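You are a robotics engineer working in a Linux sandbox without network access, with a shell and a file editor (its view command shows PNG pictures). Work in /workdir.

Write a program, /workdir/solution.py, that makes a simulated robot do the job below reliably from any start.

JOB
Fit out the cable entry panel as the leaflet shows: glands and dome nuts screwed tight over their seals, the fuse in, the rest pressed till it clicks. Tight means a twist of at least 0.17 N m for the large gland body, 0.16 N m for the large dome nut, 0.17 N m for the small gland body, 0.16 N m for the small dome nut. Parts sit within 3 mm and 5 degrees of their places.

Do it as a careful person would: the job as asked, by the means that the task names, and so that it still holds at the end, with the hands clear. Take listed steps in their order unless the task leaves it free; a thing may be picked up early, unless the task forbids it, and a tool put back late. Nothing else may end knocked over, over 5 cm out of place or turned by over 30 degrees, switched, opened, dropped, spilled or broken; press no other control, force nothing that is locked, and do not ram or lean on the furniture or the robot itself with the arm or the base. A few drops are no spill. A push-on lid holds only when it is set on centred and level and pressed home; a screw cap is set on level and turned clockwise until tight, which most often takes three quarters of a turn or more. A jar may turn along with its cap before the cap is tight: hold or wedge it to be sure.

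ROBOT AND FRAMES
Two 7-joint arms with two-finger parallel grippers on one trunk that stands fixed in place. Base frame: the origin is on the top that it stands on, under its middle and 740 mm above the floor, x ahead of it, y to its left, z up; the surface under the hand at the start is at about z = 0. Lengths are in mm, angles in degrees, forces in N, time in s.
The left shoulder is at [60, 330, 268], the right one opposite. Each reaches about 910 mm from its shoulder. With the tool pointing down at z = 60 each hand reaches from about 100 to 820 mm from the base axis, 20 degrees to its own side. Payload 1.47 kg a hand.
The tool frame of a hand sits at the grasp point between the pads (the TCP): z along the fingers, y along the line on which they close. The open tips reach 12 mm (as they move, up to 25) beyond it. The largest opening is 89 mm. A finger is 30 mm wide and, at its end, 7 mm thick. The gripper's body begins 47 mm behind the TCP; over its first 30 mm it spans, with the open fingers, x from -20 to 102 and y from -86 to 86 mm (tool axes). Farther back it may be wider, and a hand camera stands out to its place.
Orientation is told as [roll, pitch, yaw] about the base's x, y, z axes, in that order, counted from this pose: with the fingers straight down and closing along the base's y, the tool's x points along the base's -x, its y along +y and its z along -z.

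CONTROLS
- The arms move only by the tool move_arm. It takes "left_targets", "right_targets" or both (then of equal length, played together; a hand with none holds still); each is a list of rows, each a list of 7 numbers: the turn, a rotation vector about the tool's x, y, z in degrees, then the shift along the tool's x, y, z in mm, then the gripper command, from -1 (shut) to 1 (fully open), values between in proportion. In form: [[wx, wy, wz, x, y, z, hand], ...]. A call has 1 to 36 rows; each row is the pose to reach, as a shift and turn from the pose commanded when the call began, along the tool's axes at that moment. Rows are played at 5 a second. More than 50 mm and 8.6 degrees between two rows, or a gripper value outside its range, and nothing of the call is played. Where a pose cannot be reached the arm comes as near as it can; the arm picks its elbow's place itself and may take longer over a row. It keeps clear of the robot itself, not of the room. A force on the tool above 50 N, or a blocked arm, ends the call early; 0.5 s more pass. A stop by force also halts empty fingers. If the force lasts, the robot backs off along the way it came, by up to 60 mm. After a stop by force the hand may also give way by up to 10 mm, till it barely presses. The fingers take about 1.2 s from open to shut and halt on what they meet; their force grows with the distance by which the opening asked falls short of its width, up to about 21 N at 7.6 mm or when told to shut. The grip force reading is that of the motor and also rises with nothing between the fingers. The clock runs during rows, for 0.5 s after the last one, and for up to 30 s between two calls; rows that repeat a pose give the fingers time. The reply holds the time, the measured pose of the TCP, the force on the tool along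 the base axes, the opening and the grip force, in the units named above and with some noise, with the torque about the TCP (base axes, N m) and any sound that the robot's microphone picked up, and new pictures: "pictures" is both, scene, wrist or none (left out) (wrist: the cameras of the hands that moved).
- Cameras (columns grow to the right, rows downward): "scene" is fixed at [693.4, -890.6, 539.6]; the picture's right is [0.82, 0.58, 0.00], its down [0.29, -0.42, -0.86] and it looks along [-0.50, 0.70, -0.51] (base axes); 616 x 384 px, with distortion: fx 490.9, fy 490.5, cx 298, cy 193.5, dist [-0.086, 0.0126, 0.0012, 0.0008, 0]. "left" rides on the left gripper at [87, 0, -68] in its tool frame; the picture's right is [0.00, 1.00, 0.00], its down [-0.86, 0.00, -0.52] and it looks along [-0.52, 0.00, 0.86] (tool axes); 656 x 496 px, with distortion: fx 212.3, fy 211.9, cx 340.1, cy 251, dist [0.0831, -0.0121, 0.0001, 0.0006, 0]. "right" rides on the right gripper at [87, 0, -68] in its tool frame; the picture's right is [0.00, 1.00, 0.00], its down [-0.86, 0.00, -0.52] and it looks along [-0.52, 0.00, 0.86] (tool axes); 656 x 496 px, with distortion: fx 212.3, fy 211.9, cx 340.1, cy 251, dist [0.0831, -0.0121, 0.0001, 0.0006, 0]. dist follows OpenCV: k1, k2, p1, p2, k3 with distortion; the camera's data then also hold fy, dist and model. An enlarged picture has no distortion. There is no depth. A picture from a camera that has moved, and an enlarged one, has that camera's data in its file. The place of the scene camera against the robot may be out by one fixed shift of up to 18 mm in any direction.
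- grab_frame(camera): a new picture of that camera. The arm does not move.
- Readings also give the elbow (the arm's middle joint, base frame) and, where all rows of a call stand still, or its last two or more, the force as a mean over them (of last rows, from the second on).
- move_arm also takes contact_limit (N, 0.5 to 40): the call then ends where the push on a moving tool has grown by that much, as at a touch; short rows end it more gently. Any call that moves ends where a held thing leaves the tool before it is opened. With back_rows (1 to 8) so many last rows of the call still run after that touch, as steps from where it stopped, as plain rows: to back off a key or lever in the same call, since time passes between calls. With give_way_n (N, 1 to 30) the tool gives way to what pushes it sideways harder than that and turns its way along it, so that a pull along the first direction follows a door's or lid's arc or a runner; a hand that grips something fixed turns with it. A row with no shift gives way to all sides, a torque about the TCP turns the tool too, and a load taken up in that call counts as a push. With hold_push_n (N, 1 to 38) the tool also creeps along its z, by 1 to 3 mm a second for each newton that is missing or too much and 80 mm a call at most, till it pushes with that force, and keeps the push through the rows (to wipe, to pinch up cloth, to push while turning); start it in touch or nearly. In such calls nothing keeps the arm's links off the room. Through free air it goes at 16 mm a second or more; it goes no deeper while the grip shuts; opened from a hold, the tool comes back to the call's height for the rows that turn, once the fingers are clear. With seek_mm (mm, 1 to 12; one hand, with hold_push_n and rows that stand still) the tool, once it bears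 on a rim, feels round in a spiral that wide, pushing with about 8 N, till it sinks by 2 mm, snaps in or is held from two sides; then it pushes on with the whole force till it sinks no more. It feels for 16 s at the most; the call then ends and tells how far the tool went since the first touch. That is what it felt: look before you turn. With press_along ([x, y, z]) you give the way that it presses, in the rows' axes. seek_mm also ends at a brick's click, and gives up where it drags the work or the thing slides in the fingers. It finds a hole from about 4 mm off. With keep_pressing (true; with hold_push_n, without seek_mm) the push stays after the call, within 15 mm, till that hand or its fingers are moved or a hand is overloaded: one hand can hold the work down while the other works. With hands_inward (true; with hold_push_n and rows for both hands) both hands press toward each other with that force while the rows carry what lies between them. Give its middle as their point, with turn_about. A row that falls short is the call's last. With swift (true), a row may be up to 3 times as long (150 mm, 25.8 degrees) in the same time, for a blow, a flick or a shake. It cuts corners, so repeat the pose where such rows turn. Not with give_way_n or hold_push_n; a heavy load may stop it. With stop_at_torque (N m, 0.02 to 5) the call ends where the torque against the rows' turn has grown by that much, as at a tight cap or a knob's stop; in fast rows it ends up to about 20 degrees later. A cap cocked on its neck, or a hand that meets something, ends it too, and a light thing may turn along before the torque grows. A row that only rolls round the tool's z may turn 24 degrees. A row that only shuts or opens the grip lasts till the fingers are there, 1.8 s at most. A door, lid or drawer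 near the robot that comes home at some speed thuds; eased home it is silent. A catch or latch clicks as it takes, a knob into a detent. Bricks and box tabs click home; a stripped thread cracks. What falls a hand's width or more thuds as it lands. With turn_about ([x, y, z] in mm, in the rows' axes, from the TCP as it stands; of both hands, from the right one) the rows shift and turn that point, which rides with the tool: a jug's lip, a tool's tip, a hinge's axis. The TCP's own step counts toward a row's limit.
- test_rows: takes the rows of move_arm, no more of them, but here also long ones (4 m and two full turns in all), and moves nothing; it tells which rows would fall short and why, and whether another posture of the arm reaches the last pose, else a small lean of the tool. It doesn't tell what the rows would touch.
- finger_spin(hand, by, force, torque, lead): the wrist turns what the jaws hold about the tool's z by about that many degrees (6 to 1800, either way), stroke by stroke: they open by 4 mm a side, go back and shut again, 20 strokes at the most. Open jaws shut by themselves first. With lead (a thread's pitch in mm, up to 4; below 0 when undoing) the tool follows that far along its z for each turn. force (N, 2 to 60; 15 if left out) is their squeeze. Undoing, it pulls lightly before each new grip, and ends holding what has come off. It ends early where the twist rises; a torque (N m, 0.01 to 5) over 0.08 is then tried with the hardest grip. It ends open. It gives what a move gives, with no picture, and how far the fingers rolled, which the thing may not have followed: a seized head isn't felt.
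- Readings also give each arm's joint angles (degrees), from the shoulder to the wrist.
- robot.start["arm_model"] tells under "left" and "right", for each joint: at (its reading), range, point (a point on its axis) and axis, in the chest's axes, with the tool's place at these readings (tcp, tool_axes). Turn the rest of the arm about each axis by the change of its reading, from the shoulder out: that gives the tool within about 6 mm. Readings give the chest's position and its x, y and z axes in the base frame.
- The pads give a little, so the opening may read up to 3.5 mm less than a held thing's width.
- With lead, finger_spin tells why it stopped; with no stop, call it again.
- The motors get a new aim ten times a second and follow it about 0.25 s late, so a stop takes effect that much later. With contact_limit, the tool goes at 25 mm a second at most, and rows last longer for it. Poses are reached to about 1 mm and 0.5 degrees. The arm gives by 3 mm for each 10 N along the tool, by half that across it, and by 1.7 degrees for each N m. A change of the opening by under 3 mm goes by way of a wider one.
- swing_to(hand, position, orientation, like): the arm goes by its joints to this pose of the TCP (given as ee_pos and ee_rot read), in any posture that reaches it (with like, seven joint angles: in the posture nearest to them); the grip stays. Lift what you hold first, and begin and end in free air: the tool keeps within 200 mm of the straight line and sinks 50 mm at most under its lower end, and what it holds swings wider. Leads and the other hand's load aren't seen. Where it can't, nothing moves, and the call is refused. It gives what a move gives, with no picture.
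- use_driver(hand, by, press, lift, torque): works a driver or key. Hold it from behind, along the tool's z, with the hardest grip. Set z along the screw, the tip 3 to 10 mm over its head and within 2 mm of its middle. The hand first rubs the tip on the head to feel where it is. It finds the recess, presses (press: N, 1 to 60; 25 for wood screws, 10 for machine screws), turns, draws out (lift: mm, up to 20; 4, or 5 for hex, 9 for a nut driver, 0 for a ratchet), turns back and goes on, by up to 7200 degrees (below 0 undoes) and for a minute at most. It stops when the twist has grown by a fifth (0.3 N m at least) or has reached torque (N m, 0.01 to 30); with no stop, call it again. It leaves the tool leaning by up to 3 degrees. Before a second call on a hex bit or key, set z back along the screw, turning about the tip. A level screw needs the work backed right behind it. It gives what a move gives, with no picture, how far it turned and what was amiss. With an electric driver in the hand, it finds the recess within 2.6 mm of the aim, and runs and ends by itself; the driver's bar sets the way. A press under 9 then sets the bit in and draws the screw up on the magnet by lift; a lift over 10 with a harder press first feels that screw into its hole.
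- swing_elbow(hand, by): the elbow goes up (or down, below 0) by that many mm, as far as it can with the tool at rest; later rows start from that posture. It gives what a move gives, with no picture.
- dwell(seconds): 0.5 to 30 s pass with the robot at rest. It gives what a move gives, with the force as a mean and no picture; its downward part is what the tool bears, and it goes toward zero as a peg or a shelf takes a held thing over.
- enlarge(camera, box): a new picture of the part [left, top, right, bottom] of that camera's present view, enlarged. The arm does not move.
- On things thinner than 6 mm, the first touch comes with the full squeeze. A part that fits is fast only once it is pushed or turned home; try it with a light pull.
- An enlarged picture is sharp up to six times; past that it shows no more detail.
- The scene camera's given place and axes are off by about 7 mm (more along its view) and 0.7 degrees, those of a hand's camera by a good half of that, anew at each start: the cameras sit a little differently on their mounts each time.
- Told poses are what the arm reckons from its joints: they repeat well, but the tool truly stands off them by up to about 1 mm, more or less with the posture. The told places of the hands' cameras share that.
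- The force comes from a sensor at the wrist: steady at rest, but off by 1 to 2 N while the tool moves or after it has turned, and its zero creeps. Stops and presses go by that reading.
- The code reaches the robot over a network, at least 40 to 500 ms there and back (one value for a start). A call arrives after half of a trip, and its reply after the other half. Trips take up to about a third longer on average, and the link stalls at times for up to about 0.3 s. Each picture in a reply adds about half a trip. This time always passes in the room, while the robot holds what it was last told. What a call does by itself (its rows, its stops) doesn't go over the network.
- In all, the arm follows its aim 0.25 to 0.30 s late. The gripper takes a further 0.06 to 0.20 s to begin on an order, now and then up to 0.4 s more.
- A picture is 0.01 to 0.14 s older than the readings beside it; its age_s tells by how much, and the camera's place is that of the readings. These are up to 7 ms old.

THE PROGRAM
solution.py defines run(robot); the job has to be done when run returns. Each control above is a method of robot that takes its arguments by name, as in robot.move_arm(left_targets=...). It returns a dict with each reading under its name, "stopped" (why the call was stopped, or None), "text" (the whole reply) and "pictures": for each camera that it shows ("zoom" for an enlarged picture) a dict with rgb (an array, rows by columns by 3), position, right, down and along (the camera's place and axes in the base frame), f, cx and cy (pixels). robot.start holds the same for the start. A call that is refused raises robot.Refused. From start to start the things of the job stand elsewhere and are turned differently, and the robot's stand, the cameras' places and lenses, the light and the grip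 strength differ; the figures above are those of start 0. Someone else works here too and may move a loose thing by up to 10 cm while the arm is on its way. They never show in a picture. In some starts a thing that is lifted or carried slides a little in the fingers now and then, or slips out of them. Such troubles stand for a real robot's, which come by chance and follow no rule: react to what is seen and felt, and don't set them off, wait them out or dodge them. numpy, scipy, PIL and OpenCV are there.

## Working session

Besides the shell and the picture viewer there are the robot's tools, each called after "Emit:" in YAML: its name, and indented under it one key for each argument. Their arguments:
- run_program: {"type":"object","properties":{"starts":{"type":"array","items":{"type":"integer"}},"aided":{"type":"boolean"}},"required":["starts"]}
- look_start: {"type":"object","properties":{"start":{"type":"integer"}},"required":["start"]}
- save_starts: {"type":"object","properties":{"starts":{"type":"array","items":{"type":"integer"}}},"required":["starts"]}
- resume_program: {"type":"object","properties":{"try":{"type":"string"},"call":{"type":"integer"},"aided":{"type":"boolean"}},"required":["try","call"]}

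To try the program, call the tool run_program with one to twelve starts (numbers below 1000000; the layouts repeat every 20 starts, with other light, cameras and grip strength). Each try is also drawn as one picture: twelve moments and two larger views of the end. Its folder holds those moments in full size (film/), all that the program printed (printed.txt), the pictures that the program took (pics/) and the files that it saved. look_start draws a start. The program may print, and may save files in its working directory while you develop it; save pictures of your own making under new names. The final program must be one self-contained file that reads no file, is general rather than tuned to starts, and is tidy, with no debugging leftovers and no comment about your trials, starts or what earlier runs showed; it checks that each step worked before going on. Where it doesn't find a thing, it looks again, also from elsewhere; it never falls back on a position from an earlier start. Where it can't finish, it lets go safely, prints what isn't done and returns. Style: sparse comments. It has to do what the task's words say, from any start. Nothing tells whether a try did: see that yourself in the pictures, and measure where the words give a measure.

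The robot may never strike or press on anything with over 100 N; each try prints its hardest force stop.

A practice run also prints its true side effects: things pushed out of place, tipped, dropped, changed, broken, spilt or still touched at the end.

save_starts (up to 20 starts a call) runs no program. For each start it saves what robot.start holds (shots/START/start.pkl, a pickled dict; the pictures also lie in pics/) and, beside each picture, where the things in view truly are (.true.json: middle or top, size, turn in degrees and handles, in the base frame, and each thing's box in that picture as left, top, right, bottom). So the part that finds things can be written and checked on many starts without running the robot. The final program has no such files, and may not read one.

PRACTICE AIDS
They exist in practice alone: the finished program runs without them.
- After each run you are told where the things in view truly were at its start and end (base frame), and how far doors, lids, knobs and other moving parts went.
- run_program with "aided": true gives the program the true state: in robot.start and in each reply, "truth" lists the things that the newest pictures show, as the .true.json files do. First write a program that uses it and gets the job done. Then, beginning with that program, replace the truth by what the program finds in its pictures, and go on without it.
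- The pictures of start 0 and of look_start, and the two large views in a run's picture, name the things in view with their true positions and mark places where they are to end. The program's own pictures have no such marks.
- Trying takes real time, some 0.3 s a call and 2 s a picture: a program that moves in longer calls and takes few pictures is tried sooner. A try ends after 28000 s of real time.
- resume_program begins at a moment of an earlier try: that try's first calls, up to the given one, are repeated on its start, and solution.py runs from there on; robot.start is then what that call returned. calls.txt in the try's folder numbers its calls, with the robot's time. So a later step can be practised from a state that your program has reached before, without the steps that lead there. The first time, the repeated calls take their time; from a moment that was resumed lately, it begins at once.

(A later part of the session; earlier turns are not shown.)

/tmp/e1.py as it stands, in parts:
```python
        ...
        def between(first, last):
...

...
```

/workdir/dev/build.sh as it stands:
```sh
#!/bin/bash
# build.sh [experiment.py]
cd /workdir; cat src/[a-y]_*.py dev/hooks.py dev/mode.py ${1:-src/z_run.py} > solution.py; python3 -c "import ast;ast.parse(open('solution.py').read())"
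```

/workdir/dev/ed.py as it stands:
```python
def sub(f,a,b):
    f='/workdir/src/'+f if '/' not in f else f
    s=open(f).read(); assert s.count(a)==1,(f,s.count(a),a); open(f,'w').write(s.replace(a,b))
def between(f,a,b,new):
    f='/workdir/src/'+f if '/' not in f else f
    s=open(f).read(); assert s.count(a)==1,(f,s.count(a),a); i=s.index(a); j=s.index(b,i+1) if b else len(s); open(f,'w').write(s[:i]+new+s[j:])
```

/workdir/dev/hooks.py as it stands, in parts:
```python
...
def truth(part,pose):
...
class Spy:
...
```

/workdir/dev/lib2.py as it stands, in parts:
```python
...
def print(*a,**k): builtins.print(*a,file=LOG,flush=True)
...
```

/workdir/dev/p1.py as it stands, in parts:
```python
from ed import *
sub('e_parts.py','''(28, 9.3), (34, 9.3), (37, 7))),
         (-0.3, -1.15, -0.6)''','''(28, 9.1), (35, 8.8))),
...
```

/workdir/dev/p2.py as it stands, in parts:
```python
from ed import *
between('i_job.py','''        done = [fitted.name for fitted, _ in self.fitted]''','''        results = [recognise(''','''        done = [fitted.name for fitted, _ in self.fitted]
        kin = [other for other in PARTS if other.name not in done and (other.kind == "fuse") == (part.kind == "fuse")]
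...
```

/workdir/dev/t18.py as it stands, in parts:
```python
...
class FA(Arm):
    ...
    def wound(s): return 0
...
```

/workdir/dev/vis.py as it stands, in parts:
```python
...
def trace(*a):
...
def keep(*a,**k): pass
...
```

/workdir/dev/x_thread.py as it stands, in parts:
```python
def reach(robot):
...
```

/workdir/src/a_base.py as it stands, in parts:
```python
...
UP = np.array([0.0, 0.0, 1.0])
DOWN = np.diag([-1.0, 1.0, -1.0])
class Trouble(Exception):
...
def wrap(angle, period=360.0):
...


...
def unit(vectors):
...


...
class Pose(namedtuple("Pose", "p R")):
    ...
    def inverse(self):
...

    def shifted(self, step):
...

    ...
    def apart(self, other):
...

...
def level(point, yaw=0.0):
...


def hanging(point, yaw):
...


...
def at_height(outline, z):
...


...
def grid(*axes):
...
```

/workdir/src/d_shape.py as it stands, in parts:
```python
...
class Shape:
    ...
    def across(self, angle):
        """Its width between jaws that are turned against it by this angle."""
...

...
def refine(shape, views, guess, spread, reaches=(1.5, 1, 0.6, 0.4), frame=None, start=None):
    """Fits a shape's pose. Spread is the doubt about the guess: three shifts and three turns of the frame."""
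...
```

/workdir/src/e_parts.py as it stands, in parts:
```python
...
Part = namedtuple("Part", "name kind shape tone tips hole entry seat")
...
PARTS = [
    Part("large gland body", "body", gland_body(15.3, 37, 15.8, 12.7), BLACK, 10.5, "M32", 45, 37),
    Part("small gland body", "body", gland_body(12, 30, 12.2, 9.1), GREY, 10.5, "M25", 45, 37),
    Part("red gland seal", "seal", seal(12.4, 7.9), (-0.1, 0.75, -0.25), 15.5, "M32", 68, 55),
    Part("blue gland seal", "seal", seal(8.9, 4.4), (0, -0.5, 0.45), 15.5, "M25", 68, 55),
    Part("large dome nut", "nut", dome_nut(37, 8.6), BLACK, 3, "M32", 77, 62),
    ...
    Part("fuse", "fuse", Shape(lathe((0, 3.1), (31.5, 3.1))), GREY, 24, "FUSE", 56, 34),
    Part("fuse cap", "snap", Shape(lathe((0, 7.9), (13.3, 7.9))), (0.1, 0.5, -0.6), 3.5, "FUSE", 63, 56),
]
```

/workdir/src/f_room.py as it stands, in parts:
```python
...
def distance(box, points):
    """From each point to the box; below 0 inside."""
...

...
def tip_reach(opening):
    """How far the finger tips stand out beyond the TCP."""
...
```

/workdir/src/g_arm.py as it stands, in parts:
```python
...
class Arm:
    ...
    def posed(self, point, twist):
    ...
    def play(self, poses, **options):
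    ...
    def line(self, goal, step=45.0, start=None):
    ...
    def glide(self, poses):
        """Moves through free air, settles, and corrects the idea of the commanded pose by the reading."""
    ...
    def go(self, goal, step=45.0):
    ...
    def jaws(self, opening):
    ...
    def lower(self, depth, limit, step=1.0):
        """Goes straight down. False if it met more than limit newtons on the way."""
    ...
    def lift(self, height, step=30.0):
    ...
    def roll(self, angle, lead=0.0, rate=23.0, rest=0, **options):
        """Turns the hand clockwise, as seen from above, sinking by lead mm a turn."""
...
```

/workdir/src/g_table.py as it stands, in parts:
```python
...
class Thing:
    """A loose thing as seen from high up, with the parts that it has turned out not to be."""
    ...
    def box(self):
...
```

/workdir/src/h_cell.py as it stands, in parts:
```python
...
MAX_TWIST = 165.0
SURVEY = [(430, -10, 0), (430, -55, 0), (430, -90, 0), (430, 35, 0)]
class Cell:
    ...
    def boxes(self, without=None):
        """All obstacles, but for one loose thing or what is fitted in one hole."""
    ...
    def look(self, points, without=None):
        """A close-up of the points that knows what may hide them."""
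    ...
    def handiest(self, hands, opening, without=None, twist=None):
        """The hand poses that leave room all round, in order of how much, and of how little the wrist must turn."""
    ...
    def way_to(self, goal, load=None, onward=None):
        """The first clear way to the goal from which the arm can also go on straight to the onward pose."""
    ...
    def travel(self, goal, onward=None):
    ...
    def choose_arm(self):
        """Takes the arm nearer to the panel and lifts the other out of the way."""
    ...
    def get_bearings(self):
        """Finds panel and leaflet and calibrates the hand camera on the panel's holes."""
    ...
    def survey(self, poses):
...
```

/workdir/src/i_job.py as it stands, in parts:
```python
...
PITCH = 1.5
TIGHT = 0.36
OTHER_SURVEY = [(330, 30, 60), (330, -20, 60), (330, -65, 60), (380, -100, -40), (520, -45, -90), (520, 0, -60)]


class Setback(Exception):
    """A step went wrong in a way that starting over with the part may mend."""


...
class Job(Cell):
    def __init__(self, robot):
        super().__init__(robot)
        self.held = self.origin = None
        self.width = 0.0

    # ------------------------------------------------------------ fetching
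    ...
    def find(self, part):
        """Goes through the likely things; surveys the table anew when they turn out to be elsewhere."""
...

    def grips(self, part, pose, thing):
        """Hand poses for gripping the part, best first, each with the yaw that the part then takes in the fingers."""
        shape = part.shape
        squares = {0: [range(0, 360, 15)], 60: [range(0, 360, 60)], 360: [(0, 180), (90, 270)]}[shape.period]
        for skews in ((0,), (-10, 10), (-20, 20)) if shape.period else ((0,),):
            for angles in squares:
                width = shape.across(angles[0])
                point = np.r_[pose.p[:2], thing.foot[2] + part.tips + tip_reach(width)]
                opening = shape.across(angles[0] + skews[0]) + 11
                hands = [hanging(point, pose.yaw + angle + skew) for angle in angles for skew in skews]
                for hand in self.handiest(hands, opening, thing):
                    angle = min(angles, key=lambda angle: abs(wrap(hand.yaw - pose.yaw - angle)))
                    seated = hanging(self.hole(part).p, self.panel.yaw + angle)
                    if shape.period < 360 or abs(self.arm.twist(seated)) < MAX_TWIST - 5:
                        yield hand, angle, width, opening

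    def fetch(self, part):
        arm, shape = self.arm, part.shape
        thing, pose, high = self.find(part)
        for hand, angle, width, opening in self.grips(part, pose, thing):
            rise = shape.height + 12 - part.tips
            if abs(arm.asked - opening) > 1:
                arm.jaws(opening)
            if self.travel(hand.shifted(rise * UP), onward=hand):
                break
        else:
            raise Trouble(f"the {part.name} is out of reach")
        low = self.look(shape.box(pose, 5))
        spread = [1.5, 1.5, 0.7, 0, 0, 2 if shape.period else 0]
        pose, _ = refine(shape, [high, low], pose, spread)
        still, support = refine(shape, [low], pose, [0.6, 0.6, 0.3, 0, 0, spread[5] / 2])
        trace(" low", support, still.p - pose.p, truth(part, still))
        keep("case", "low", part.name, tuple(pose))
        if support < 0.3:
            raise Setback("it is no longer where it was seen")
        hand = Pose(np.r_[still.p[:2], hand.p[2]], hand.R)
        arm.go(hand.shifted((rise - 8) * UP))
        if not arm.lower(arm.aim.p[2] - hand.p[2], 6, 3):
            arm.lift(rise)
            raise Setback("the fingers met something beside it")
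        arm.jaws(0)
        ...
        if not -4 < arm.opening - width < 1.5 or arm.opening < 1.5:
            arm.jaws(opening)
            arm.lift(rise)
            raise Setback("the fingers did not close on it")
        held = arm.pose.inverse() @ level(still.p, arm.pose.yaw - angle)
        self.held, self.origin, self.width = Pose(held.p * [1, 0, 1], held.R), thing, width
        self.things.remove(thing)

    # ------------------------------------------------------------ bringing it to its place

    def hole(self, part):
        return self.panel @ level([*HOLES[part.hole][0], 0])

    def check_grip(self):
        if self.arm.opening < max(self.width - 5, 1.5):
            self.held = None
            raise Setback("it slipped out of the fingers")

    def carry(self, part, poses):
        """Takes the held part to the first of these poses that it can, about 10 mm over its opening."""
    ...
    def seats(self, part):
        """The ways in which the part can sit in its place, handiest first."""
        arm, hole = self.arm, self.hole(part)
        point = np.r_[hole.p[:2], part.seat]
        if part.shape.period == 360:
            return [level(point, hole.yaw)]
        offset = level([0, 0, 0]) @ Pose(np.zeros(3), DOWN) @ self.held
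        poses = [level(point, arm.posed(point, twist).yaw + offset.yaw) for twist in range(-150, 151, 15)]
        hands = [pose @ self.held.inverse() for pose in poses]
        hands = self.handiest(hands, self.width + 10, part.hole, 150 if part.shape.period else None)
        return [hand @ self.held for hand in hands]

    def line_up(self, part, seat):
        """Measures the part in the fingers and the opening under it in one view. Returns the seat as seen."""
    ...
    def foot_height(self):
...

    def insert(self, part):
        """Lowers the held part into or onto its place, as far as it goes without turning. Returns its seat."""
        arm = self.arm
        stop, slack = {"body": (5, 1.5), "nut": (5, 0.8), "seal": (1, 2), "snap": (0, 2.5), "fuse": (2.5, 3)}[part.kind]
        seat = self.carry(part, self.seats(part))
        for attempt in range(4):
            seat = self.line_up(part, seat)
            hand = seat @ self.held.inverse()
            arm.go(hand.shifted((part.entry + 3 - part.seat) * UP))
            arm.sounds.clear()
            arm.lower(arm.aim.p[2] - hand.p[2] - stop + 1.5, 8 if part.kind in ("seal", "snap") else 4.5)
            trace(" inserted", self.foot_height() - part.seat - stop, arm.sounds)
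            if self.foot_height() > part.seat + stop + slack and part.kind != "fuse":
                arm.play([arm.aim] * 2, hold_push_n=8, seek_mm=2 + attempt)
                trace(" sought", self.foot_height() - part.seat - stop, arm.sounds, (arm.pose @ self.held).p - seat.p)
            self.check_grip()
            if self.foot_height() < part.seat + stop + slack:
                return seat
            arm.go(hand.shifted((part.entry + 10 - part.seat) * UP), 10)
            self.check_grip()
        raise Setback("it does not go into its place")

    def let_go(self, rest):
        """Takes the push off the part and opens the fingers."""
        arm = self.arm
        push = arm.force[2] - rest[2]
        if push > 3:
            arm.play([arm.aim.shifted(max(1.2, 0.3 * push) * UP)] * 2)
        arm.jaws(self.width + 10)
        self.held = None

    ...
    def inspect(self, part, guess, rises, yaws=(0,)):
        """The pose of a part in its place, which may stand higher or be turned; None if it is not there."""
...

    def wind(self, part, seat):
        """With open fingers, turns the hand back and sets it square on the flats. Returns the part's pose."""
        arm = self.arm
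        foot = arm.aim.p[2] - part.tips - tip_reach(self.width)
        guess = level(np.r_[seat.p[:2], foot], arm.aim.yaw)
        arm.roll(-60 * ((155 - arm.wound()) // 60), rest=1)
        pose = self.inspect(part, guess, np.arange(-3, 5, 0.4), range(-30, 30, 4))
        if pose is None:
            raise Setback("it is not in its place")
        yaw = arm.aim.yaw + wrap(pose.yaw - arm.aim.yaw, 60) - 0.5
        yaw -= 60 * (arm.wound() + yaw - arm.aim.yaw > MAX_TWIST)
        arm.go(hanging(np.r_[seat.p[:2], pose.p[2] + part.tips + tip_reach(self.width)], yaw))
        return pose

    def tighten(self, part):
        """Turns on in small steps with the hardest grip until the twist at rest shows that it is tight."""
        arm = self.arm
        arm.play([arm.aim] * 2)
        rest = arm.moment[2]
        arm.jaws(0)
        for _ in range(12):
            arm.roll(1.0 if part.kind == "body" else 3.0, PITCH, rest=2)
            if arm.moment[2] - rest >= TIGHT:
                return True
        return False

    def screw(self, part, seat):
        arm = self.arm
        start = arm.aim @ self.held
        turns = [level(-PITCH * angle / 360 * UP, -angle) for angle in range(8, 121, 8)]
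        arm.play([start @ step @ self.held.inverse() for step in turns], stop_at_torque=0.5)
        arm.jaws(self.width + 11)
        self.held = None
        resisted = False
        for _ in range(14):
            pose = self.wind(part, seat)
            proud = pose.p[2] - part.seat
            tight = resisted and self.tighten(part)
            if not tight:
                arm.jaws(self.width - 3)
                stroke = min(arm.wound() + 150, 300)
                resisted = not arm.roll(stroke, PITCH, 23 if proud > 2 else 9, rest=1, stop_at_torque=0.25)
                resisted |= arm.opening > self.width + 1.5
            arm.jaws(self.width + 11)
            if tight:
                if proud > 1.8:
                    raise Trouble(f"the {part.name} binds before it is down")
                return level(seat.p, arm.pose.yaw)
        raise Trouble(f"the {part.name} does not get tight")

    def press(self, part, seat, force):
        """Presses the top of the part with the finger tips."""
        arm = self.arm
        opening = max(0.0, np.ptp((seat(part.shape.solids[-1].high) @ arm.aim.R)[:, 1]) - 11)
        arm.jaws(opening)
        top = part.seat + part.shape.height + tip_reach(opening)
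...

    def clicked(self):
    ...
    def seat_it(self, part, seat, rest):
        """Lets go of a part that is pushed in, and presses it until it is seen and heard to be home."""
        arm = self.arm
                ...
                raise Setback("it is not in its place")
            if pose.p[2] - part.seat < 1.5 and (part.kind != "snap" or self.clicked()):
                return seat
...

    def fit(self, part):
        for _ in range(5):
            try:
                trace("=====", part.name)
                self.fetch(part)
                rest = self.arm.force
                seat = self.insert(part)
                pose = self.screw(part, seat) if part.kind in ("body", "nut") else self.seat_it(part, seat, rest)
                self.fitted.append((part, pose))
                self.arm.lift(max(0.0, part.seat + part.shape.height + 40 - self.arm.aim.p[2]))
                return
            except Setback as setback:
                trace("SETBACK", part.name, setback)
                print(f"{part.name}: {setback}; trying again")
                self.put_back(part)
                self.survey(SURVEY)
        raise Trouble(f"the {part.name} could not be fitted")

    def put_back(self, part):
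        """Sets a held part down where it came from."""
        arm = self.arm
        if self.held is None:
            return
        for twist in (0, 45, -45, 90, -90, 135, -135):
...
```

```bash
cd /workdir/dev && export PYTHONPATH=/workdir/dev && python3 /tmp/e1.py && cat > /tmp/e2.py <<'E'
from ed import *
sub('i_job.py','''class Setback(Exception):''','''Grip = namedtuple("Grip", "hand angle width opening plain")


class Setback(Exception):''')
sub('i_job.py','''        self.held = self.origin = None
        self.width = 0.0
''','''        self.held = None
        self.width = 0.0
        self.snagged = False
''')
between('i_job.py','    def grips(','    # ------------------------------------------------------------ bringing','''    def grips(self, part, pose, thing):
        """Ways to grip the part, best first. Those that are not plain only serve to move it to a better spot."""
        shape = part.shape
        squares = {0: [range(0, 360, 15)], 60: [range(0, 360, 60)], 360: [(0, 180), (90, 270)]}[shape.period]
        plain = [level([0, 0, -part.tips])]
        raised = max(part.tips, min(10, shape.height - 4))
        awkward = [level([offset, 0, -raised]) @ leaning(lean) for lean in (0, 12, 22, -15) for offset in (0, -7, 7)]
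        for styles, margin, least in [(plain, 11, 1.5), (awkward, 10, 1.5), (awkward, 6, 0.3)][self.snagged:]:
            for skews in ((0,), (-10, 10), (-20, 20)) if shape.period else ((0,),):
                for angles in squares:
                    width = shape.across(angles[0])
                    opening = shape.across(angles[0] + skews[0]) + margin
                    hands = [hanging(np.r_[pose.p[:2], thing.foot[2]], pose.yaw + angle + skew) @ style
                             @ level(-tip_reach(width) * UP) for angle in angles for skew in skews for style in styles]
                    for hand in self.handiest(hands, opening, thing, least=least)[:5]:
                        angle = min(angles, key=lambda angle: abs(wrap(hand.yaw - pose.yaw - angle)))
                        seated = hanging(self.hole(part).p, self.panel.yaw + angle)
                        if styles is awkward or shape.period < 360 or abs(self.arm.twist(seated)) < MAX_TWIST - 5:
                            yield Grip(hand, angle, width, opening, styles is plain)

    def fetch(self, part):
        """Takes the part in the fingers. False if the grip will not do for fitting it."""
        arm, shape = self.arm, part.shape
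        thing, seen, high = self.find(part)
        rise = shape.height + 12 - part.tips
        for grip in self.grips(part, seen, thing):
            if abs(arm.asked - grip.opening) > 1:
                arm.jaws(grip.opening)
            if self.travel(grip.hand.shifted(rise * UP), onward=grip.hand):
                break
        else:
            raise Trouble(f"the {part.name} is out of reach")
        trace(" grip", grip, arm.twist(grip.hand))
        low = self.look(shape.box(seen, 5))
        spread = [1.5, 1.5, 0.7, 0, 0, 2 if shape.period else 0]
        pose, _ = refine(shape, [high, low], seen, spread)
        pose, support = refine(shape, [low], pose, [0.6, 0.6, 0.3, 0, 0, spread[5] / 2])
        trace(" low", support, pose.p - seen.p, truth(part, pose))
        keep("case", "low", part.name, tuple(pose))
        if support < 0.3:
            raise Setback("it is no longer where it was seen")
        hand = grip.hand.shifted((pose.p - seen.p) * [1, 1, 0])
        self.snagged = not (arm.go(hand.shifted((rise - 8) * UP)) and arm.lower(rise - 8, 6, 3))
        if self.snagged:
            arm.lift(rise)
            raise Setback("the fingers could not get down beside it")
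        arm.jaws(0)
        arm.play([arm.aim])
        if not -4 < arm.opening - grip.width < 1.5 or arm.opening < 1.5:
            arm.jaws(grip.opening)
            arm.lift(rise)
            raise Setback("the fingers did not close on it")
        held = arm.pose.inverse() @ level(pose.p, arm.pose.yaw - grip.angle)
        self.held, self.width = Pose(held.p * [1, 0, 1], held.R), grip.width
        self.things.remove(thing)
        return grip.plain

    def set_down(self, part):
        """Stands the held part on a free patch of table that is easy to reach."""
        arm, shape = self.arm, part.shape
        steps = np.arange(-240, 241, 20)
        spots = at_height(self.panel.p[:2] + grid(steps, steps), 0)
        room = np.min([distance(box, spots + 5 * UP) for box in self.boxes()], axis=0)
        cost = np.clip(90 - room, 0, None) + np.clip(abs(np.linalg.norm(spots - arm.shoulder, axis=1) - 400) - 110, 0, None)
        cost += np.clip(110 - spots[:, 0], 0, None) + np.linalg.norm(spots - arm.aim.p, axis=1) / 30
        yaw = (Pose(np.zeros(3), DOWN) @ self.held).yaw
        for spot in spots[np.argsort(cost)[:24:3]]:
            hands = [level(spot, arm.posed(spot, twist).yaw + yaw) @ self.held.inverse() for twist in range(-150, 151, 30)]
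            for hand in self.handiest(hands, self.width + 10)[:3]:
                way = self.way_to(hand.shifted(12 * UP), self.held(shape.corners), hand)
                if way is not None and arm.glide(way):
                    arm.lower(16, 4.5)
                    arm.jaws(self.width + 10)
                    self.held = None
                    arm.lift(shape.height + 25)
                    self.things.append(Thing(spot, shape.radius, part.tone, -5.0))
                    return
        raise Trouble(f"the {part.name} could not be put down")

''')
between('i_job.py','    def insert(','    def let_go(','''    def insert(self, part):
        """Lowers the held part into or onto its place, as far as it goes without turning. Returns its seat."""
        arm = self.arm
        stop, slack, force, seeks = INSERTION[part.kind]
        seat = self.carry(part, self.seats(part))
        for attempt in range(4):
            seat = self.line_up(part, seat)
            for nudge in NUDGES[:1] if seeks else NUDGES:
                hand = seat @ self.held.inverse() @ level(nudge)
                arm.go(hand.shifted((part.entry + 3 - part.seat) * UP))
                arm.sounds.clear()
                arm.lower(arm.aim.p[2] - hand.p[2] - stop + 1.5, force)
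                trace(" inserted", self.foot_height() - part.seat - stop, arm.sounds)
                if seeks and self.foot_height() > part.seat + stop + slack:
                    arm.play([arm.aim] * 2, hold_push_n=8, seek_mm=2 + attempt)
                    trace(" sought", self.foot_height() - part.seat - stop, arm.sounds, (arm.pose @ self.held).p - seat.p)
                self.check_grip()
                if self.foot_height() < part.seat + stop + slack:
                    return seat
            arm.go(hand.shifted((part.entry + 10 - part.seat) * UP), 10)
            self.check_grip()
        raise Setback("it does not go into its place")

''')
sub('i_job.py','''OTHER_SURVEY =''','''# For each kind of part: how far above its seat it stops, by how much that may be off, the push, whether to feel about.
INSERTION = {"body": (6, 1.8, 4.5, False), "nut": (6, 3, 4.5, False), "seal": (1, 2, 8, True),
             "snap": (0, 2.5, 8, True), "fuse": (2.5, 3, 4.5, False), "cap": (1.3, 2.5, 4, True)}
NUDGES = [(0, 0, 0), (0.7, 0, 0), (-0.7, 0, 0)]
OTHER_SURVEY =''')
sub('e_parts.py','Part("fuse cap", "snap"','Part("fuse cap", "cap"')
between('i_job.py','    def wind(','    def tighten(','''    def wind(self, part, guess):
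        """With open fingers, turns the hand back and sets it square on the flats. Returns the part's pose."""
        arm = self.arm
        grip = (part.tips + tip_reach(self.width)) * UP
        centred = hanging(guess.p + grip, arm.aim.yaw)
        if arm.pose.apart(centred) > 1.6:
            arm.go(centred)
        arm.roll(-60 * ((155 - arm.wound()) // 60), rest=1)
        for _ in range(2):
            pose = self.inspect(part, guess, np.arange(part.seat - 1.5, part.seat + 9, 0.4) - guess.p[2], range(-30, 30, 4))
            if pose is not None:
                break
            arm.roll(60, rest=1)
        else:
            raise Setback("it is not in its place")
        yaw = arm.aim.yaw + wrap(pose.yaw - arm.aim.yaw, 60) - 0.5
        yaw -= 60 * (arm.wound() + yaw - arm.aim.yaw > MAX_TWIST)
        pose = level(np.r_[guess.p[:2], pose.p[2]], yaw)
        arm.go(hanging(pose.p + grip, yaw))
        return pose

''')
between('i_job.py','    def screw(','    def press(','''    def screw(self, part, seat):
        arm = self.arm
        start = arm.aim @ self.held
        turns = [level(-PITCH * angle / 360 * UP, -angle) for angle in range(8, 121, 8)]
        arm.play([start @ step @ self.held.inverse() for step in turns], stop_at_torque=0.5)
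        pose = level(np.r_[seat.p[:2], np.clip(self.foot_height(), part.seat + 4.5, part.seat + 6.5)])
        arm.jaws(self.width + 11)
        self.held = None
        resisted = False
        for _ in range(14):
            pose = self.wind(part, pose)
            proud, twist = pose.p[2] - part.seat, arm.wound()
            tight = resisted and self.tighten(part)
            if not tight:
                arm.jaws(self.width - 3)
                resisted = not arm.roll(min(twist + 150, 300), PITCH, 23 if proud > 2 else 9, rest=1, stop_at_torque=0.25)
                resisted |= arm.opening > self.width + 1.5
            arm.jaws(self.width + 11)
            pose = level(pose.p - PITCH * (twist - arm.wound()) / 360 * UP, arm.pose.yaw)
            if tight:
                if proud > 1.8:
                    raise Trouble(f"the {part.name} binds before it is down")
                return level(seat.p, pose.yaw)
        raise Trouble(f"the {part.name} does not get tight")

''')
between('i_job.py','    def fit(',None,'''    def fit(self, part):
        for _ in range(7):
            try:
                trace("=====", part.name)
                if not self.fetch(part):
                    self.set_down(part)
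                    continue
                rest = self.arm.force
                seat = self.insert(part)
                pose = self.screw(part, seat) if part.kind in ("body", "nut") else self.seat_it(part, seat, rest)
                self.fitted.append((part, pose))
                self.arm.lift(max(0.0, part.seat + part.shape.height + 40 - self.arm.aim.p[2]))
                keep("fitted", self, part)
                return
            except Setback as setback:
                trace("SETBACK", part.name, setback)
                print(f"{part.name}: {setback}; trying again")
                if self.held is not None:
                    self.set_down(part)
                else:
                    self.survey(SURVEY)
        raise Trouble(f"the {part.name} could not be fitted")
''')
sub('i_job.py','(part.kind != "snap" or self.clicked())','(part.kind in ("seal", "fuse") or self.clicked())')
sub('i_job.py','''        offset = level([0, 0, 0]) @ Pose(np.zeros(3), DOWN) @ self.held
''','''        offset = Pose(np.zeros(3), DOWN) @ self.held
''')
E
python3 /tmp/e2.py && cat > x2.py <<'E'


def run(robot):
    robot = Spy(robot); job = Job(robot); job.choose_arm(); job.get_bearings(); arm = job.arm
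    rng = np.random.default_rng(int(abs(arm.mount[0]) * 1e5))
    job.fit(PARTS[8])
    part = PARTS[10]; job.fetch(part)
    seat = job.carry(part, job.seats(part))
    for rnd in range(6):
        seat = job.line_up(part, seat)
        hand = seat @ job.held.inverse()
        for k in range(6):
            d = rng.uniform(-1, 1, 2) * [1.6, 1.0]
            limit = 4.5 if rnd < 4 else 9
            arm.go((hand @ level([*d, 0])).shifted((part.entry + 3 - part.seat) * UP))
            before = hand.R.T @ (arm.pose.p - hand.p)
            arm.lower(10, limit)
            trace('Y', rnd, limit, before[:2], (hand.R.T @ (arm.pose.p - hand.p))[:2], job.foot_height(), arm.opening, arm.sounds)
            arm.go(arm.aim.shifted((part.entry + 3 - job.foot_height()) * UP), 5)
        arm.go(hand.shifted((part.entry + 10 - part.seat) * UP), 10)
    rest = arm.force
    seat = job.insert(part); job.fitted.append((part, job.seat_it(part, seat, rest)))
    arm.lift(30)
    part = PARTS[11]; job.fetch(part)
    seat = job.insert(part)
    def note(tag): trace('X', tag, 'z', arm.pose.p[2] - top, 'xy', arm.pose.p[:2] - seat.p[:2], 'F', arm.force - rest, 'o', arm.opening, arm.sounds, arm.stopped[:60]); arm.sounds.clear()
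    top = part.seat + part.shape.height + tip_reach(0); note('placed')
    arm.jaws(job.width + 10); job.held = None; note('opened')
    above = hanging(np.r_[seat.p[:2], top + 14], arm.aim.yaw)
    inward = unit((arm.shoulder - seat.p) * [1, 1, 0]); trace('X inward', inward)
    for slant in (0.25, 0.25, 0.0, 0.4):
        arm.go(above, 15); job.inspect(part, seat, np.arange(-1.2, 10, 0.4)); arm.jaws(0)
        arm.go(above.shifted(-10.5 * UP)); arm.play([arm.aim] * 3); rest = arm.force
        arm.lower(6, 4); note(f'touch slant{slant}')
        way = [float(v) for v in arm.aim.R.T @ unit(slant * inward - UP)]
        for f in (6, 8, 10, 13, 17, 22):
            arm.play([arm.aim] * 6, hold_push_n=f, press_along=way); note(f'hold{f}')
        arm.go(arm.aim.shifted(10 * UP), 5); note('up')
    arm.go(above, 15); job.inspect(part, seat, np.arange(-1.2, 10, 0.4))
    arm.lift(60)
E
./build.sh dev/x2.py && cd .. && python3 - <<'E'
import sys; sys.path.insert(0,'dev')
from vis import *
h=hanging([0,0,0],30)@leaning(22); print(h([0,0,-100]), hanging([0,0,0],30)([100,0,0]), h.yaw, h.tilt)
print(hanging([0,0,0],30)@level([0,0,-10]))
E
```

```text
Traceback (most recent call last):
  File "<stdin>", line 2, in <module>
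  File "/workdir/dev/vis.py", line 13, in <module>
    for f in sorted(glob.glob('/workdir/src/[a-y]_*.py')): exec(compile(open(f).read(),f,'exec'))
                                                           ~~~~^^^^^^^^^^^^^^^^^^^^^^^^^^^^^^^^^^
  File "/workdir/src/a_base.py", line 5, in <module>
    import cv2
ModuleNotFoundError: No module named 'cv2'
```

```bash
cd /workdir && python3 - <<'E'
import sys; sys.path.insert(0,'dev')
from vis import *
h=hanging([0,0,0],30)@leaning(22); print(h([0,0,-100]), hanging([0,0,0],30)([100,0,0]), h.yaw, h.tilt)
print((hanging([0,0,0],30)@level([0,0,-10])).p)
E
grep -c "Y', rnd" solution.py
```

```text
[-32.44188263 -18.73032967  92.71838546] [-86.60254038 -50.           0.        ] 30.000000000000014 158.00000000000003
[ 0.  0. 10.]
1
```

Emit:
run_program:
  starts: [103,104,107,112,114,116]

```text
start 103: the program ran to its end; ended at 456 s after 268 calls; force stops 0; side effects: none; picture: runs/022_start103/film.png
truly, at the start (base frame, mm): red gland seal middle [159.0, 1.0, 11.0], turned -26.0 degrees; blue gland seal middle [184.0, 57.0, 11.0], turned -58.0 degrees; fuse middle [579.0, -336.0, 20.0], turned -33.0 degrees; large gland body middle [95.0, -70.0, 16.0], turned -24.0 degrees; large dome nut middle [231.0, -9.0, 11.0], turned -48.0 degrees; small gland body middle [29.0, -124.0, 16.0], turned -14.0 degrees; small dome nut middle [274.0, 93.0, 11.0], turned 12.0 degrees; mains inlet middle [340.0, -431.0, 14.0], turned -44.0 degrees; green indicator middle [613.0, -358.0, 22.0], turned -33.0 degrees; white grommet middle [530.0, -380.0, 9.0], turned -60.0 degrees; fuse holder middle [546.0, -314.0, 20.0], turned -33.0 degrees; fuse cap middle [435.0, -356.0, 7.0], turned -23.0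 degrees; leaflet middle [505.0, -44.0, 133.0], turned -42.0 degrees; parts block middle [579.0, -336.0, 8.0], turned -33.0 degrees
truly, at the end (base frame, mm): red gland seal middle [159.0, 1.0, 11.0], turned -26.0 degrees; blue gland seal middle [184.0, 57.0, 11.0], turned -58.0 degrees; fuse middle [303.0, -246.0, 51.0], turned -14.0 degrees; large gland body middle [95.0, -70.0, 16.0], turned -24.0 degrees; large dome nut middle [231.0, -9.0, 11.0], turned -48.0 degrees; small gland body middle [29.0, -124.0, 16.0], turned -14.0 degrees; small dome nut middle [274.0, 93.0, 11.0], turned 12.0 degrees; mains inlet middle [340.0, -431.0, 14.0], turned -44.0 degrees; green indicator middle [612.0, -357.0, 22.0], turned -33.0 degrees; white grommet middle [530.0, -380.0, 9.0], turned -60.0 degrees; fuse holder middle [303.0, -246.0, 42.0], turned -15.0 degrees; fuse cap middle [303.0, -246.0, 64.0], turned -6.0 degrees; leaflet middle [505.0, -44.0, 133.0], turned -42.0 degrees; parts block middle [578.0, -336.0, 8.0], turned -33.0 degrees

start 104: the program ran to its end; ended at 383 s after 268 calls; force stops 0; side effects: none; picture: runs/022_start104/film.png
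truly, at the start (base frame, mm): red gland seal middle [124.0, -61.0, 11.0], turned -48.0 degrees; blue gland seal middle [79.0, 60.0, 11.0], turned -17.0 degrees; fuse middle [475.0, -161.0, 20.0], turned -42.0 degrees; large gland body middle [276.0, 0.0, 16.0], turned 1.0 degrees; large dome nut middle [235.0, 121.0, 11.0], turned -15.0 degrees; small gland body middle [116.0, 23.0, 16.0], turned -18.0 degrees; small dome nut middle [277.0, 192.0, 11.0], turned -26.0 degrees; mains inlet middle [461.0, -306.0, 14.0], turned 15.0 degrees; green indicator middle [504.0, -188.0, 22.0], turned -42.0 degrees; white grommet middle [469.0, -379.0, 9.0], turned -48.0 degrees; fuse holder middle [445.0, -135.0, 20.0], turned -42.0 degrees; fuse cap middle [397.0, -303.0, 7.0], turned -51.0 degrees; leaflet middle [591.0, 34.0, 133.0], turned -33.0 degrees; parts block middle [475.0, -161.0, 8.0], turned -42.0 degrees
truly, at the end (base frame, mm): red gland seal middle [124.0, -61.0, 11.0], turned -48.0 degrees; blue gland seal middle [79.0, 60.0, 11.0], turned -17.0 degrees; fuse middle [303.0, -176.0, 51.0], turned -24.0 degrees; large gland body middle [276.0, 0.0, 16.0], turned 1.0 degrees; large dome nut middle [235.0, 121.0, 11.0], turned -15.0 degrees; small gland body middle [116.0, 23.0, 16.0], turned -18.0 degrees; small dome nut middle [277.0, 192.0, 11.0], turned -26.0 degrees; mains inlet middle [461.0, -306.0, 14.0], turned 15.0 degrees; green indicator middle [504.0, -188.0, 22.0], turned -42.0 degrees; white grommet middle [469.0, -379.0, 9.0], turned -48.0 degrees; fuse holder middle [302.0, -175.0, 42.0], turned -42.0 degrees; fuse cap middle [302.0, -175.0, 64.0], turned -21.0 degrees; parts block middle [474.0, -161.0, 8.0], turned -42.0 degrees;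 leaflet middle [591.0, 34.0, 133.0], turned -33.0 degrees

start 107: the program ran to its end; ended at 370 s after 270 calls; force stops 1, the hardest at 50 N; side effects: none; picture: runs/022_start107/film.png
truly, at the start (base frame, mm): red gland seal middle [459.0, 310.0, 11.0], turned -99.0 degrees; blue gland seal middle [506.0, 261.0, 11.0], turned -170.0 degrees; large gland body middle [319.0, 388.0, 16.0], turned -100.0 degrees; large dome nut middle [484.0, 165.0, 11.0], turned -133.0 degrees; small gland body middle [475.0, 506.0, 16.0], turned -93.0 degrees; small dome nut middle [547.0, 201.0, 11.0], turned -74.0 degrees; mains inlet middle [144.0, 47.0, 14.0], turned -99.0 degrees; green indicator middle [214.0, -92.0, 22.0], turned -115.0 degrees; white grommet middle [138.0, -37.0, 9.0], turned -143.0 degrees; fuse holder middle [249.0, -20.0, 20.0], turned -115.0 degrees; leaflet middle [562.0, 5.0, 133.0], turned -136.0 degrees; parts block middle [231.0, -56.0, 8.0], turned -115.0 degrees
truly, at the end (base frame, mm): red gland seal middle [459.0, 310.0, 11.0], turned -99.0 degrees; blue gland seal middle [506.0, 261.0, 11.0], turned -170.0 degrees; large gland body middle [319.0, 388.0, 16.0], turned -100.0 degrees; large dome nut middle [484.0, 165.0, 11.0], turned -133.0 degrees; small gland body middle [475.0, 506.0, 16.0], turned -93.0 degrees; small dome nut middle [547.0, 201.0, 11.0], turned -74.0 degrees; mains inlet middle [144.0, 47.0, 14.0], turned -99.0 degrees; green indicator middle [214.0, -93.0, 22.0], turned -115.0 degrees; white grommet middle [138.0, -37.0, 9.0], turned -143.0 degrees; fuse holder middle [249.0, 193.0, 42.0], turned -103.0 degrees; fuse cap middle [249.0, 193.0, 64.0], turned -120.0 degrees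; parts block middle [231.0, -57.0, 8.0], turned -115.0 degrees; leaflet middle [562.0, 5.0, 133.0], turned -136.0 degrees

start 112: the program ran to its end; ended at 435 s after 267 calls; force stops 0; side effects: none; picture: runs/022_start112/film.png
truly, at the start (base frame, mm): red gland seal middle [166.0, 76.0, 11.0], turned -31.0 degrees; blue gland seal middle [112.0, 88.0, 11.0], turned -70.0 degrees; fuse middle [534.0, -232.0, 20.0], turned -44.0 degrees; large gland body middle [113.0, -120.0, 16.0], turned -50.0 degrees; large dome nut middle [300.0, 26.0, 11.0], turned -52.0 degrees; small gland body middle [129.0, 17.0, 16.0], turned -7.0 degrees; small dome nut middle [202.0, 165.0, 11.0], turned -40.0 degrees; mains inlet middle [457.0, -330.0, 14.0], turned -24.0 degrees; green indicator middle [563.0, -260.0, 22.0], turned -44.0 degrees; white grommet middle [389.0, -303.0, 9.0], turned -23.0 degrees; fuse holder middle [506.0, -204.0, 20.0], turned -44.0 degrees; fuse cap middle [521.0, -291.0, 7.0], turned -58.0 degrees; leaflet middle [525.0, 57.0, 133.0], turned -56.0 degrees; parts block middle [534.0, -232.0, 8.0], turned -44.0 degrees
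truly, at the end (base frame, mm): red gland seal middle [166.0, 76.0, 11.0], turned -31.0 degrees; blue gland seal middle [112.0, 88.0, 11.0], turned -70.0 degrees; fuse middle [302.0, -175.0, 51.0], turned 10.0 degrees; large gland body middle [113.0, -120.0, 16.0], turned -50.0 degrees; large dome nut middle [300.0, 26.0, 11.0], turned -52.0 degrees; small gland body middle [129.0, 17.0, 16.0], turned -7.0 degrees; small dome nut middle [202.0, 165.0, 11.0], turned -40.0 degrees; mains inlet middle [457.0, -330.0, 14.0], turned -24.0 degrees; green indicator middle [563.0, -260.0, 22.0], turned -44.0 degrees; white grommet middle [389.0, -303.0, 9.0], turned -23.0 degrees; fuse holder middle [302.0, -176.0, 42.0], turned -26.0 degrees; fuse cap middle [302.0, -176.0, 64.0], turned -21.0 degrees; parts block middle [534.0, -232.0, 8.0], turned -44.0 degrees; leaflet middle [525.0, 57.0, 133.0], turned -56.0 degrees

start 114: the program ran to its end; ended at 373 s after 269 calls; force stops 0; side effects: none; picture: runs/022_start114/film.png
truly, at the start (base frame, mm): red gland seal middle [404.0, 441.0, 11.0], turned -130.0 degrees; blue gland seal middle [459.0, 451.0, 11.0], turned -104.0 degrees; large gland body middle [295.0, 356.0, 16.0], turned -144.0 degrees; large dome nut middle [486.0, 231.0, 11.0], turned -74.0 degrees; small gland body middle [407.0, 518.0, 16.0], turned -140.0 degrees; small dome nut middle [545.0, 278.0, 11.0], turned -108.0 degrees; mains inlet middle [24.0, 104.0, 14.0], turned -82.0 degrees; green indicator middle [210.0, -43.0, 22.0], turned -122.0 degrees; white grommet middle [140.0, -87.0, 9.0], turned -156.0 degrees; fuse holder middle [253.0, 25.0, 20.0], turned -122.0 degrees; leaflet middle [558.0, 39.0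, 133.0], turned -129.0 degrees; parts block middle [231.0, -9.0, 8.0], turned -122.0 degrees
truly, at the end (base frame, mm): red gland seal middle [404.0, 441.0, 11.0], turned -130.0 degrees; blue gland seal middle [459.0, 451.0, 11.0], turned -104.0 degrees; fuse middle [249.0, 192.0, 51.0], turned -124.0 degrees; large gland body middle [295.0, 356.0, 16.0], turned -144.0 degrees; large dome nut middle [486.0, 231.0, 11.0], turned -74.0 degrees; small gland body middle [407.0, 518.0, 16.0], turned -140.0 degrees; small dome nut middle [545.0, 278.0, 11.0], turned -108.0 degrees; mains inlet middle [24.0, 104.0, 14.0], turned -82.0 degrees; green indicator middle [210.0, -43.0, 22.0], turned -122.0 degrees; white grommet middle [140.0, -87.0, 9.0], turned -156.0 degrees; fuse holder middle [249.0, 193.0, 42.0], turned -101.0 degrees; fuse cap middle [249.0, 193.0, 64.0], turned -124.0 degrees; parts block middle [232.0, -10.0, 8.0], turned -122.0 degrees; leaflet middle [558.0, 39.0, 133.0], turned -129.0 degrees

start 116: the program ran to its end; ended at 466 s after 277 calls; force stops 0; side effects: none; picture: runs/022_start116/film.png
truly, at the start (base frame, mm): red gland seal middle [518.0, 307.0, 11.0], turned -147.0 degrees; blue gland seal middle [415.0, 446.0, 11.0], turned -132.0 degrees; large gland body middle [314.0, 371.0, 16.0], turned -119.0 degrees; large dome nut middle [540.0, 179.0, 11.0], turned -119.0 degrees; small gland body middle [462.0, 471.0, 16.0], turned -149.0 degrees; small dome nut middle [571.0, 337.0, 11.0], turned -99.0 degrees; mains inlet middle [40.0, 80.0, 14.0], turned -86.0 degrees; green indicator middle [199.0, -94.0, 22.0], turned -103.0 degrees; white grommet middle [104.0, 129.0, 9.0], turned -121.0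 degrees; fuse holder middle [218.0, -17.0, 20.0], turned -103.0 degrees; fuse cap middle [270.0, 23.0, 7.0], turned -158.0 degrees; leaflet middle [552.0, -41.0, 133.0], turned -139.0 degrees; parts block middle [209.0, -56.0, 8.0], turned -103.0 degrees
truly, at the end (base frame, mm): red gland seal middle [518.0, 307.0, 11.0], turned -147.0 degrees; blue gland seal middle [415.0, 446.0, 11.0], turned -132.0 degrees; large gland body middle [314.0, 371.0, 16.0], turned -119.0 degrees; large dome nut middle [540.0, 179.0, 11.0], turned -119.0 degrees; small gland body middle [462.0, 471.0, 16.0], turned -149.0 degrees; small dome nut middle [571.0, 337.0, 11.0], turned -99.0 degrees; mains inlet middle [40.0, 80.0, 14.0], turned -86.0 degrees; green indicator middle [199.0, -94.0, 22.0], turned -103.0 degrees; white grommet middle [104.0, 129.0, 9.0], turned -121.0 degrees; fuse holder middle [249.0, 192.0, 42.0], turned -78.0 degrees; fuse cap middle [249.0, 192.0, 64.0], turned -132.0 degrees; parts block middle [208.0, -56.0, 8.0], turned -103.0 degrees; leaflet middle [552.0, -41.0, 133.0], turned -139.0 degrees
```

```bash
cd /workdir && for s in 103 104 107 112 114 116; do echo "== $s"; grep -E "^[0-9]+ +(X|inspect)" runs/022_start$s/log.txt | awk '/X placed/{f=1} f' | sed -E 's/^[0-9]+ +X //; s/ o [0-9.]+//; s/^[0-9]+ +inspect.*proud/   proud/; s/xy \[[^]]*\] //; s/stopped in row.*/ST/' | cut -c1-70 | grep -v "hold8\|hold13.*\[\] *$\|hold6.*\[\] *$\|hold17.*\[\] *$" | head -24; done
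```

```text
== 103
placed z -7.53 F [-0.2,-0.4,0.9] [] ST
opened z -7.53 F [-0.1,0.0,0.0] [] 
inward [-0.94,-0.33,-0.0]
   proud 1.92 
touch slant0.25 z 2.87 F [-0.4,-0.1,0.7] [] ST
hold10 z 1.37 F [-2.2,-1.5,10.7] [] 
hold17 z 1.27 F [-4.6,0.1,17.9] [pop] 
hold22 z 1.17 F [-4.1,-1.0,23.3] [] 
up z 11.17 F [-0.2,0.2,0.0] [] 
   proud 0.94 
touch slant0.25 z 1.57 F [0.0,0.0,0.5] [] ST
hold10 z 1.27 F [-1.7,-1.4,10.6] [] 
hold22 z 0.87 F [-5.4,-0.2,23.9] [] 
up z 9.37 F [-0.2,0.2,-0.1] [] 
   proud 1.26 
touch slant0.0 z 1.47 F [0.0,-0.2,0.4] [] ST
hold10 z 1.27 F [-2.9,-1.6,9.8] [] 
hold22 z 1.07 F [-7.7,-0.5,21.9] [] 
up z 10.47 F [0.1,-0.2,-0.1] [] 
   proud 1.02 
touch slant0.4 z 1.37 F [0.1,-0.2,0.5] [] ST
hold10 z 1.07 F [-1.5,1.2,12.0] [] 
hold22 z 0.87 F [-2.5,-0.1,24.4] [] 
up z 10.97 F [0.1,0.0,0.0] [] 
== 104
placed z -7.73 F [-0.1,0.5,1.3] [] ST
opened z -7.73 F [0.3,0.6,0.0] [] 
inward [-0.84,-0.54,-0.0]
   proud 1.74 
touch slant0.25 z 2.37 F [0.1,0.1,0.1] [] ST
hold10 z 1.07 F [0.1,0.1,8.8] [] 
hold22 z 0.67 F [-3.3,-3.7,24.8] [pop] 
up z 11.27 F [-0.2,0.2,-0.4] [] 
   proud 1.35 
touch slant0.25 z 2.37 F [-0.1,-0.5,1.5] [] ST
hold10 z 1.07 F [0.2,-0.2,9.1] [] 
hold22 z 0.77 F [-3.5,-4.0,23.9] [] 
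up z 9.87 F [0.1,-0.1,-0.1] [] 
   proud 1.35 
touch slant0.0 z 0.97 F [-0.4,-1.0,0.1] [] ST
hold10 z 0.97 F [-2.9,-0.8,9.1] [] 
hold22 z 0.77 F [-6.3,-4.1,21.9] [] 
up z 11.07 F [-0.1,-0.5,-0.4] [] 
   proud -0.32 
touch slant0.4 z 0.97 F [-0.4,-0.2,0.8] [] ST
hold10 z 0.77 F [-1.1,-0.1,10.7] [] 
hold22 z 0.47 F [-2.6,-1.2,23.8] [] 
up z 10.67 F [-0.1,-0.2,0.2] [] 
   proud 1.06 
== 107
placed z -7.83 F [-0.3,-0.5,0.9] [] ST
opened z -7.93 F [-0.2,-0.5,0.1] [] 
inward [-0.81,0.59,-0.0]
   proud 2.19 
touch slant0.25 z 2.27 F [0.1,0.4,0.8] [] ST
hold10 z 0.77 F [0.1,1.4,9.7] [snap] 
hold22 z 0.37 F [-2.3,2.9,25.7] [pop] 
up z 8.67 F [0.4,0.1,0.5] [] 
   proud 2.37 
touch slant0.25 z 2.27 F [0.5,0.5,1.0] [] ST
hold6 z 1.47 F [0.5,0.2,0.1] [] ST
hold10 z 0.77 F [-0.1,1.5,11.5] [] 
hold22 z 0.47 F [-3.1,3.2,23.7] [] 
up z 9.37 F [0.3,0.1,0.2] [] 
   proud 1.5 
touch slant0.0 z 1.87 F [-0.2,0.1,-0.4] [] ST
hold10 z 0.67 F [-2.3,1.1,9.3] [] 
hold22 z 0.47 F [-4.7,4.3,23.3] [] 
up z 10.97 F [-0.1,0.0,-0.2] [] 
   proud 2.14 
touch slant0.4 z 0.97 F [0.6,0.0,0.1] [] ST
hold10 z 0.67 F [0.0,0.8,10.8] [] 
hold22 z 0.27 F [-1.1,2.8,24.7] [] 
up z 10.57 F [0.1,-0.2,-0.2] [] 
== 112
placed z -7.83 F [0.2,0.0,0.8] [] ST
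opened z -7.83 F [-0.1,-0.1,-0.1] [] 
inward [-0.85,-0.53,-0.0]
   proud 1.16 
touch slant0.25 z 2.07 F [-0.5,-0.2,0.5] [] ST
hold6 z 0.77 F [-0.6,0.1,6.6] [snap] 
hold10 z 0.77 F [0.6,-0.1,9.3] [] 
hold17 z 0.47 F [-0.8,-2.3,16.6] [pop] 
hold22 z 0.37 F [-2.5,-1.9,21.5] [] 
up z 10.57 F [0.0,-0.2,-0.3] [] 
   proud -0.9 
touch slant0.25 z 0.87 F [0.5,0.2,0.8] [] ST
hold10 z 0.57 F [-2.3,0.1,10.6] [] 
hold22 z 0.37 F [-3.9,-1.4,24.8] [] 
up z 8.97 F [0.3,0.2,0.4] [] 
   proud 0.7 
touch slant0.0 z 1.97 F [-0.1,-0.3,1.1] [] ST
hold10 z 0.47 F [-1.4,0.3,10.8] [] 
hold22 z 0.37 F [-4.3,-1.9,21.4] [] 
up z 10.97 F [0.2,-0.4,0.0] [] 
   proud -0.39 
touch slant0.4 z 0.87 F [-0.1,-0.4,0.8] [] ST
hold10 z 0.67 F [0.4,-0.6,9.0] [] 
hold22 z 0.37 F [-2.3,-0.2,23.5] [] 
== 114
placed z -8.13 F [-0.2,0.0,1.5] [] ST
opened z -8.23 F [0.1,-0.2,0.0] [] 
inward [-0.81,0.59,-0.0]
   proud 1.78 
touch slant0.25 z 2.17 F [-0.3,0.2,0.5] [] ST
hold10 z 0.57 F [0.1,2.8,11.8] [] 
hold22 z 0.27 F [-2.8,3.4,22.7] [pop] 
up z 9.47 F [0.1,-0.1,0.0] [] 
   proud 1.44 
touch slant0.25 z 2.07 F [0.3,-0.3,0.4] [] ST
hold10 z 0.77 F [-1.0,1.5,10.8] [] 
hold22 z 0.47 F [-3.9,3.6,25.1] [] 
up z 9.77 F [0.7,-0.4,0.0] [] 
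   proud 2.62 
touch slant0.0 z 1.97 F [0.1,0.5,1.1] [] ST
hold10 z 0.67 F [-2.1,0.6,10.3] [] 
hold22 z 0.57 F [-5.0,5.3,21.9] [] 
up z 10.67 F [-0.4,0.1,-0.1] [] 
   proud 0.92 
touch slant0.4 z 0.87 F [0.0,-0.5,1.2] [] ST
hold10 z 0.57 F [-0.7,0.3,11.7] [] 
hold22 z 0.37 F [-0.1,2.5,25.1] [] 
up z 8.97 F [0.0,-0.5,0.3] [] 
   proud 1.59 
== 116
placed z -8.13 F [-0.2,-0.1,0.6] [] ST
opened z -8.23 F [-0.3,-0.2,-0.2] [] 
inward [-0.81,0.59,-0.0]
   proud 1.39 
touch slant0.25 z 2.37 F [-0.8,0.3,1.0] [] ST
hold10 z 0.67 F [-1.3,1.8,10.9] [] 
hold22 z 0.67 F [-3.4,3.6,24.2] [] 
up z 9.57 F [-1.1,0.1,0.2] [] 
   proud -0.47 
touch slant0.25 z 1.07 F [-0.2,-0.9,0.9] [] ST
hold10 z 0.77 F [-1.0,0.5,11.9] [] 
hold22 z 0.57 F [-2.4,2.5,23.7] [] 
up z 9.97 F [0.1,-0.4,0.1] [] 
   proud -0.19 
touch slant0.0 z 1.17 F [1.0,0.5,0.4] [] ST
hold10 z 0.67 F [-1.2,2.4,10.0] [pop] 
hold22 z 0.57 F [-4.2,5.2,23.3] [] 
up z 10.87 F [1.1,0.8,-0.8] [] 
   proud -0.43 
touch slant0.4 z 0.97 F [-0.3,0.9,0.7] [] ST
hold10 z 0.67 F [-1.3,2.1,11.8] [] 
hold22 z 0.27 F [-1.7,3.8,25.7] [] 
up z 8.37 F [-0.5,0.7,0.0] [] 
   proud 1.69 
```

```bash
cd /workdir && cat > dev/t19.py <<'E'
import re,glob,numpy as np,sys
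from PIL import Image,ImageDraw
fs=sorted(glob.glob(f'runs/{sys.argv[1]}/log.txt'))
im=Image.new('RGB',(3*420,2*300),'white'); d=ImageDraw.Draw(im)
for k,f in enumerate(fs):
    ox,oy=k%3*420+210,k//3*300+150; d.text((ox-200,oy-145),f.split('/')[1],fill='black')
    d.line([ox-180,oy,ox+180,oy],fill='grey'); d.line([ox,oy-120,ox,oy+120],fill='grey')
    for i in (-1,1): d.line([ox+90*i,oy-4,ox+90*i,oy+4],fill='black'); d.line([ox-4,oy+90*i,ox+4,oy+90*i],fill='black')
    for l in open(f):
        m=re.match(r'\d+ Y (\d) (\S+) (\[.*?\]) (\[.*?\]) (\S+)',l)
        if not m: continue
        p=np.array(eval(m.group(4))); z=float(m.group(5)); x,y=ox+90*p[0],oy-90*p[1]
        c='green' if z<51.5 else 'red'
        (d.ellipse if m.group(2)=='4.5' else d.rectangle)([x-4,y-4,x+4,y+4],fill=c); d.text((x+6,y-5),f'{z:.1f}',fill=c)
im.save('v/a.png')
E
python3 dev/t19.py '022_*'; grep -h "in hand" runs/022_start103/log.txt | cut -c1-80
```

```text
70  in hand 0.75 [-0.43,-0.03,-0.2] [0.09,-0.7,0.02] 
102  in hand 0.79 [-0.53,0.26,-0.32] [-0.22,-0.54,0.0] 
139  in hand 0.74 [-0.56,-0.01,-0.4] [-0.1,-0.33,0.0] 
174  in hand 0.57 [0.49,-0.02,0.23] [0.05,0.81,-0.0] 
206  in hand 0.66 [-0.52,-0.13,-0.25] [0.17,-0.83,0.0] 
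237  in hand 0.79 [-0.19,-0.0,-0.09] [0.09,-0.29,0.0] 
275  in hand 0.7 [0.27,-0.31,0.14] [0.02,0.37,0.0] 
314  in hand 0.78 [-0.49,0.19,-0.34] [0.11,-0.35,-0.0] 
346  in hand 0.8 [-0.19,0.03,-0.04] [0.02,-1.23,0.0] 
```

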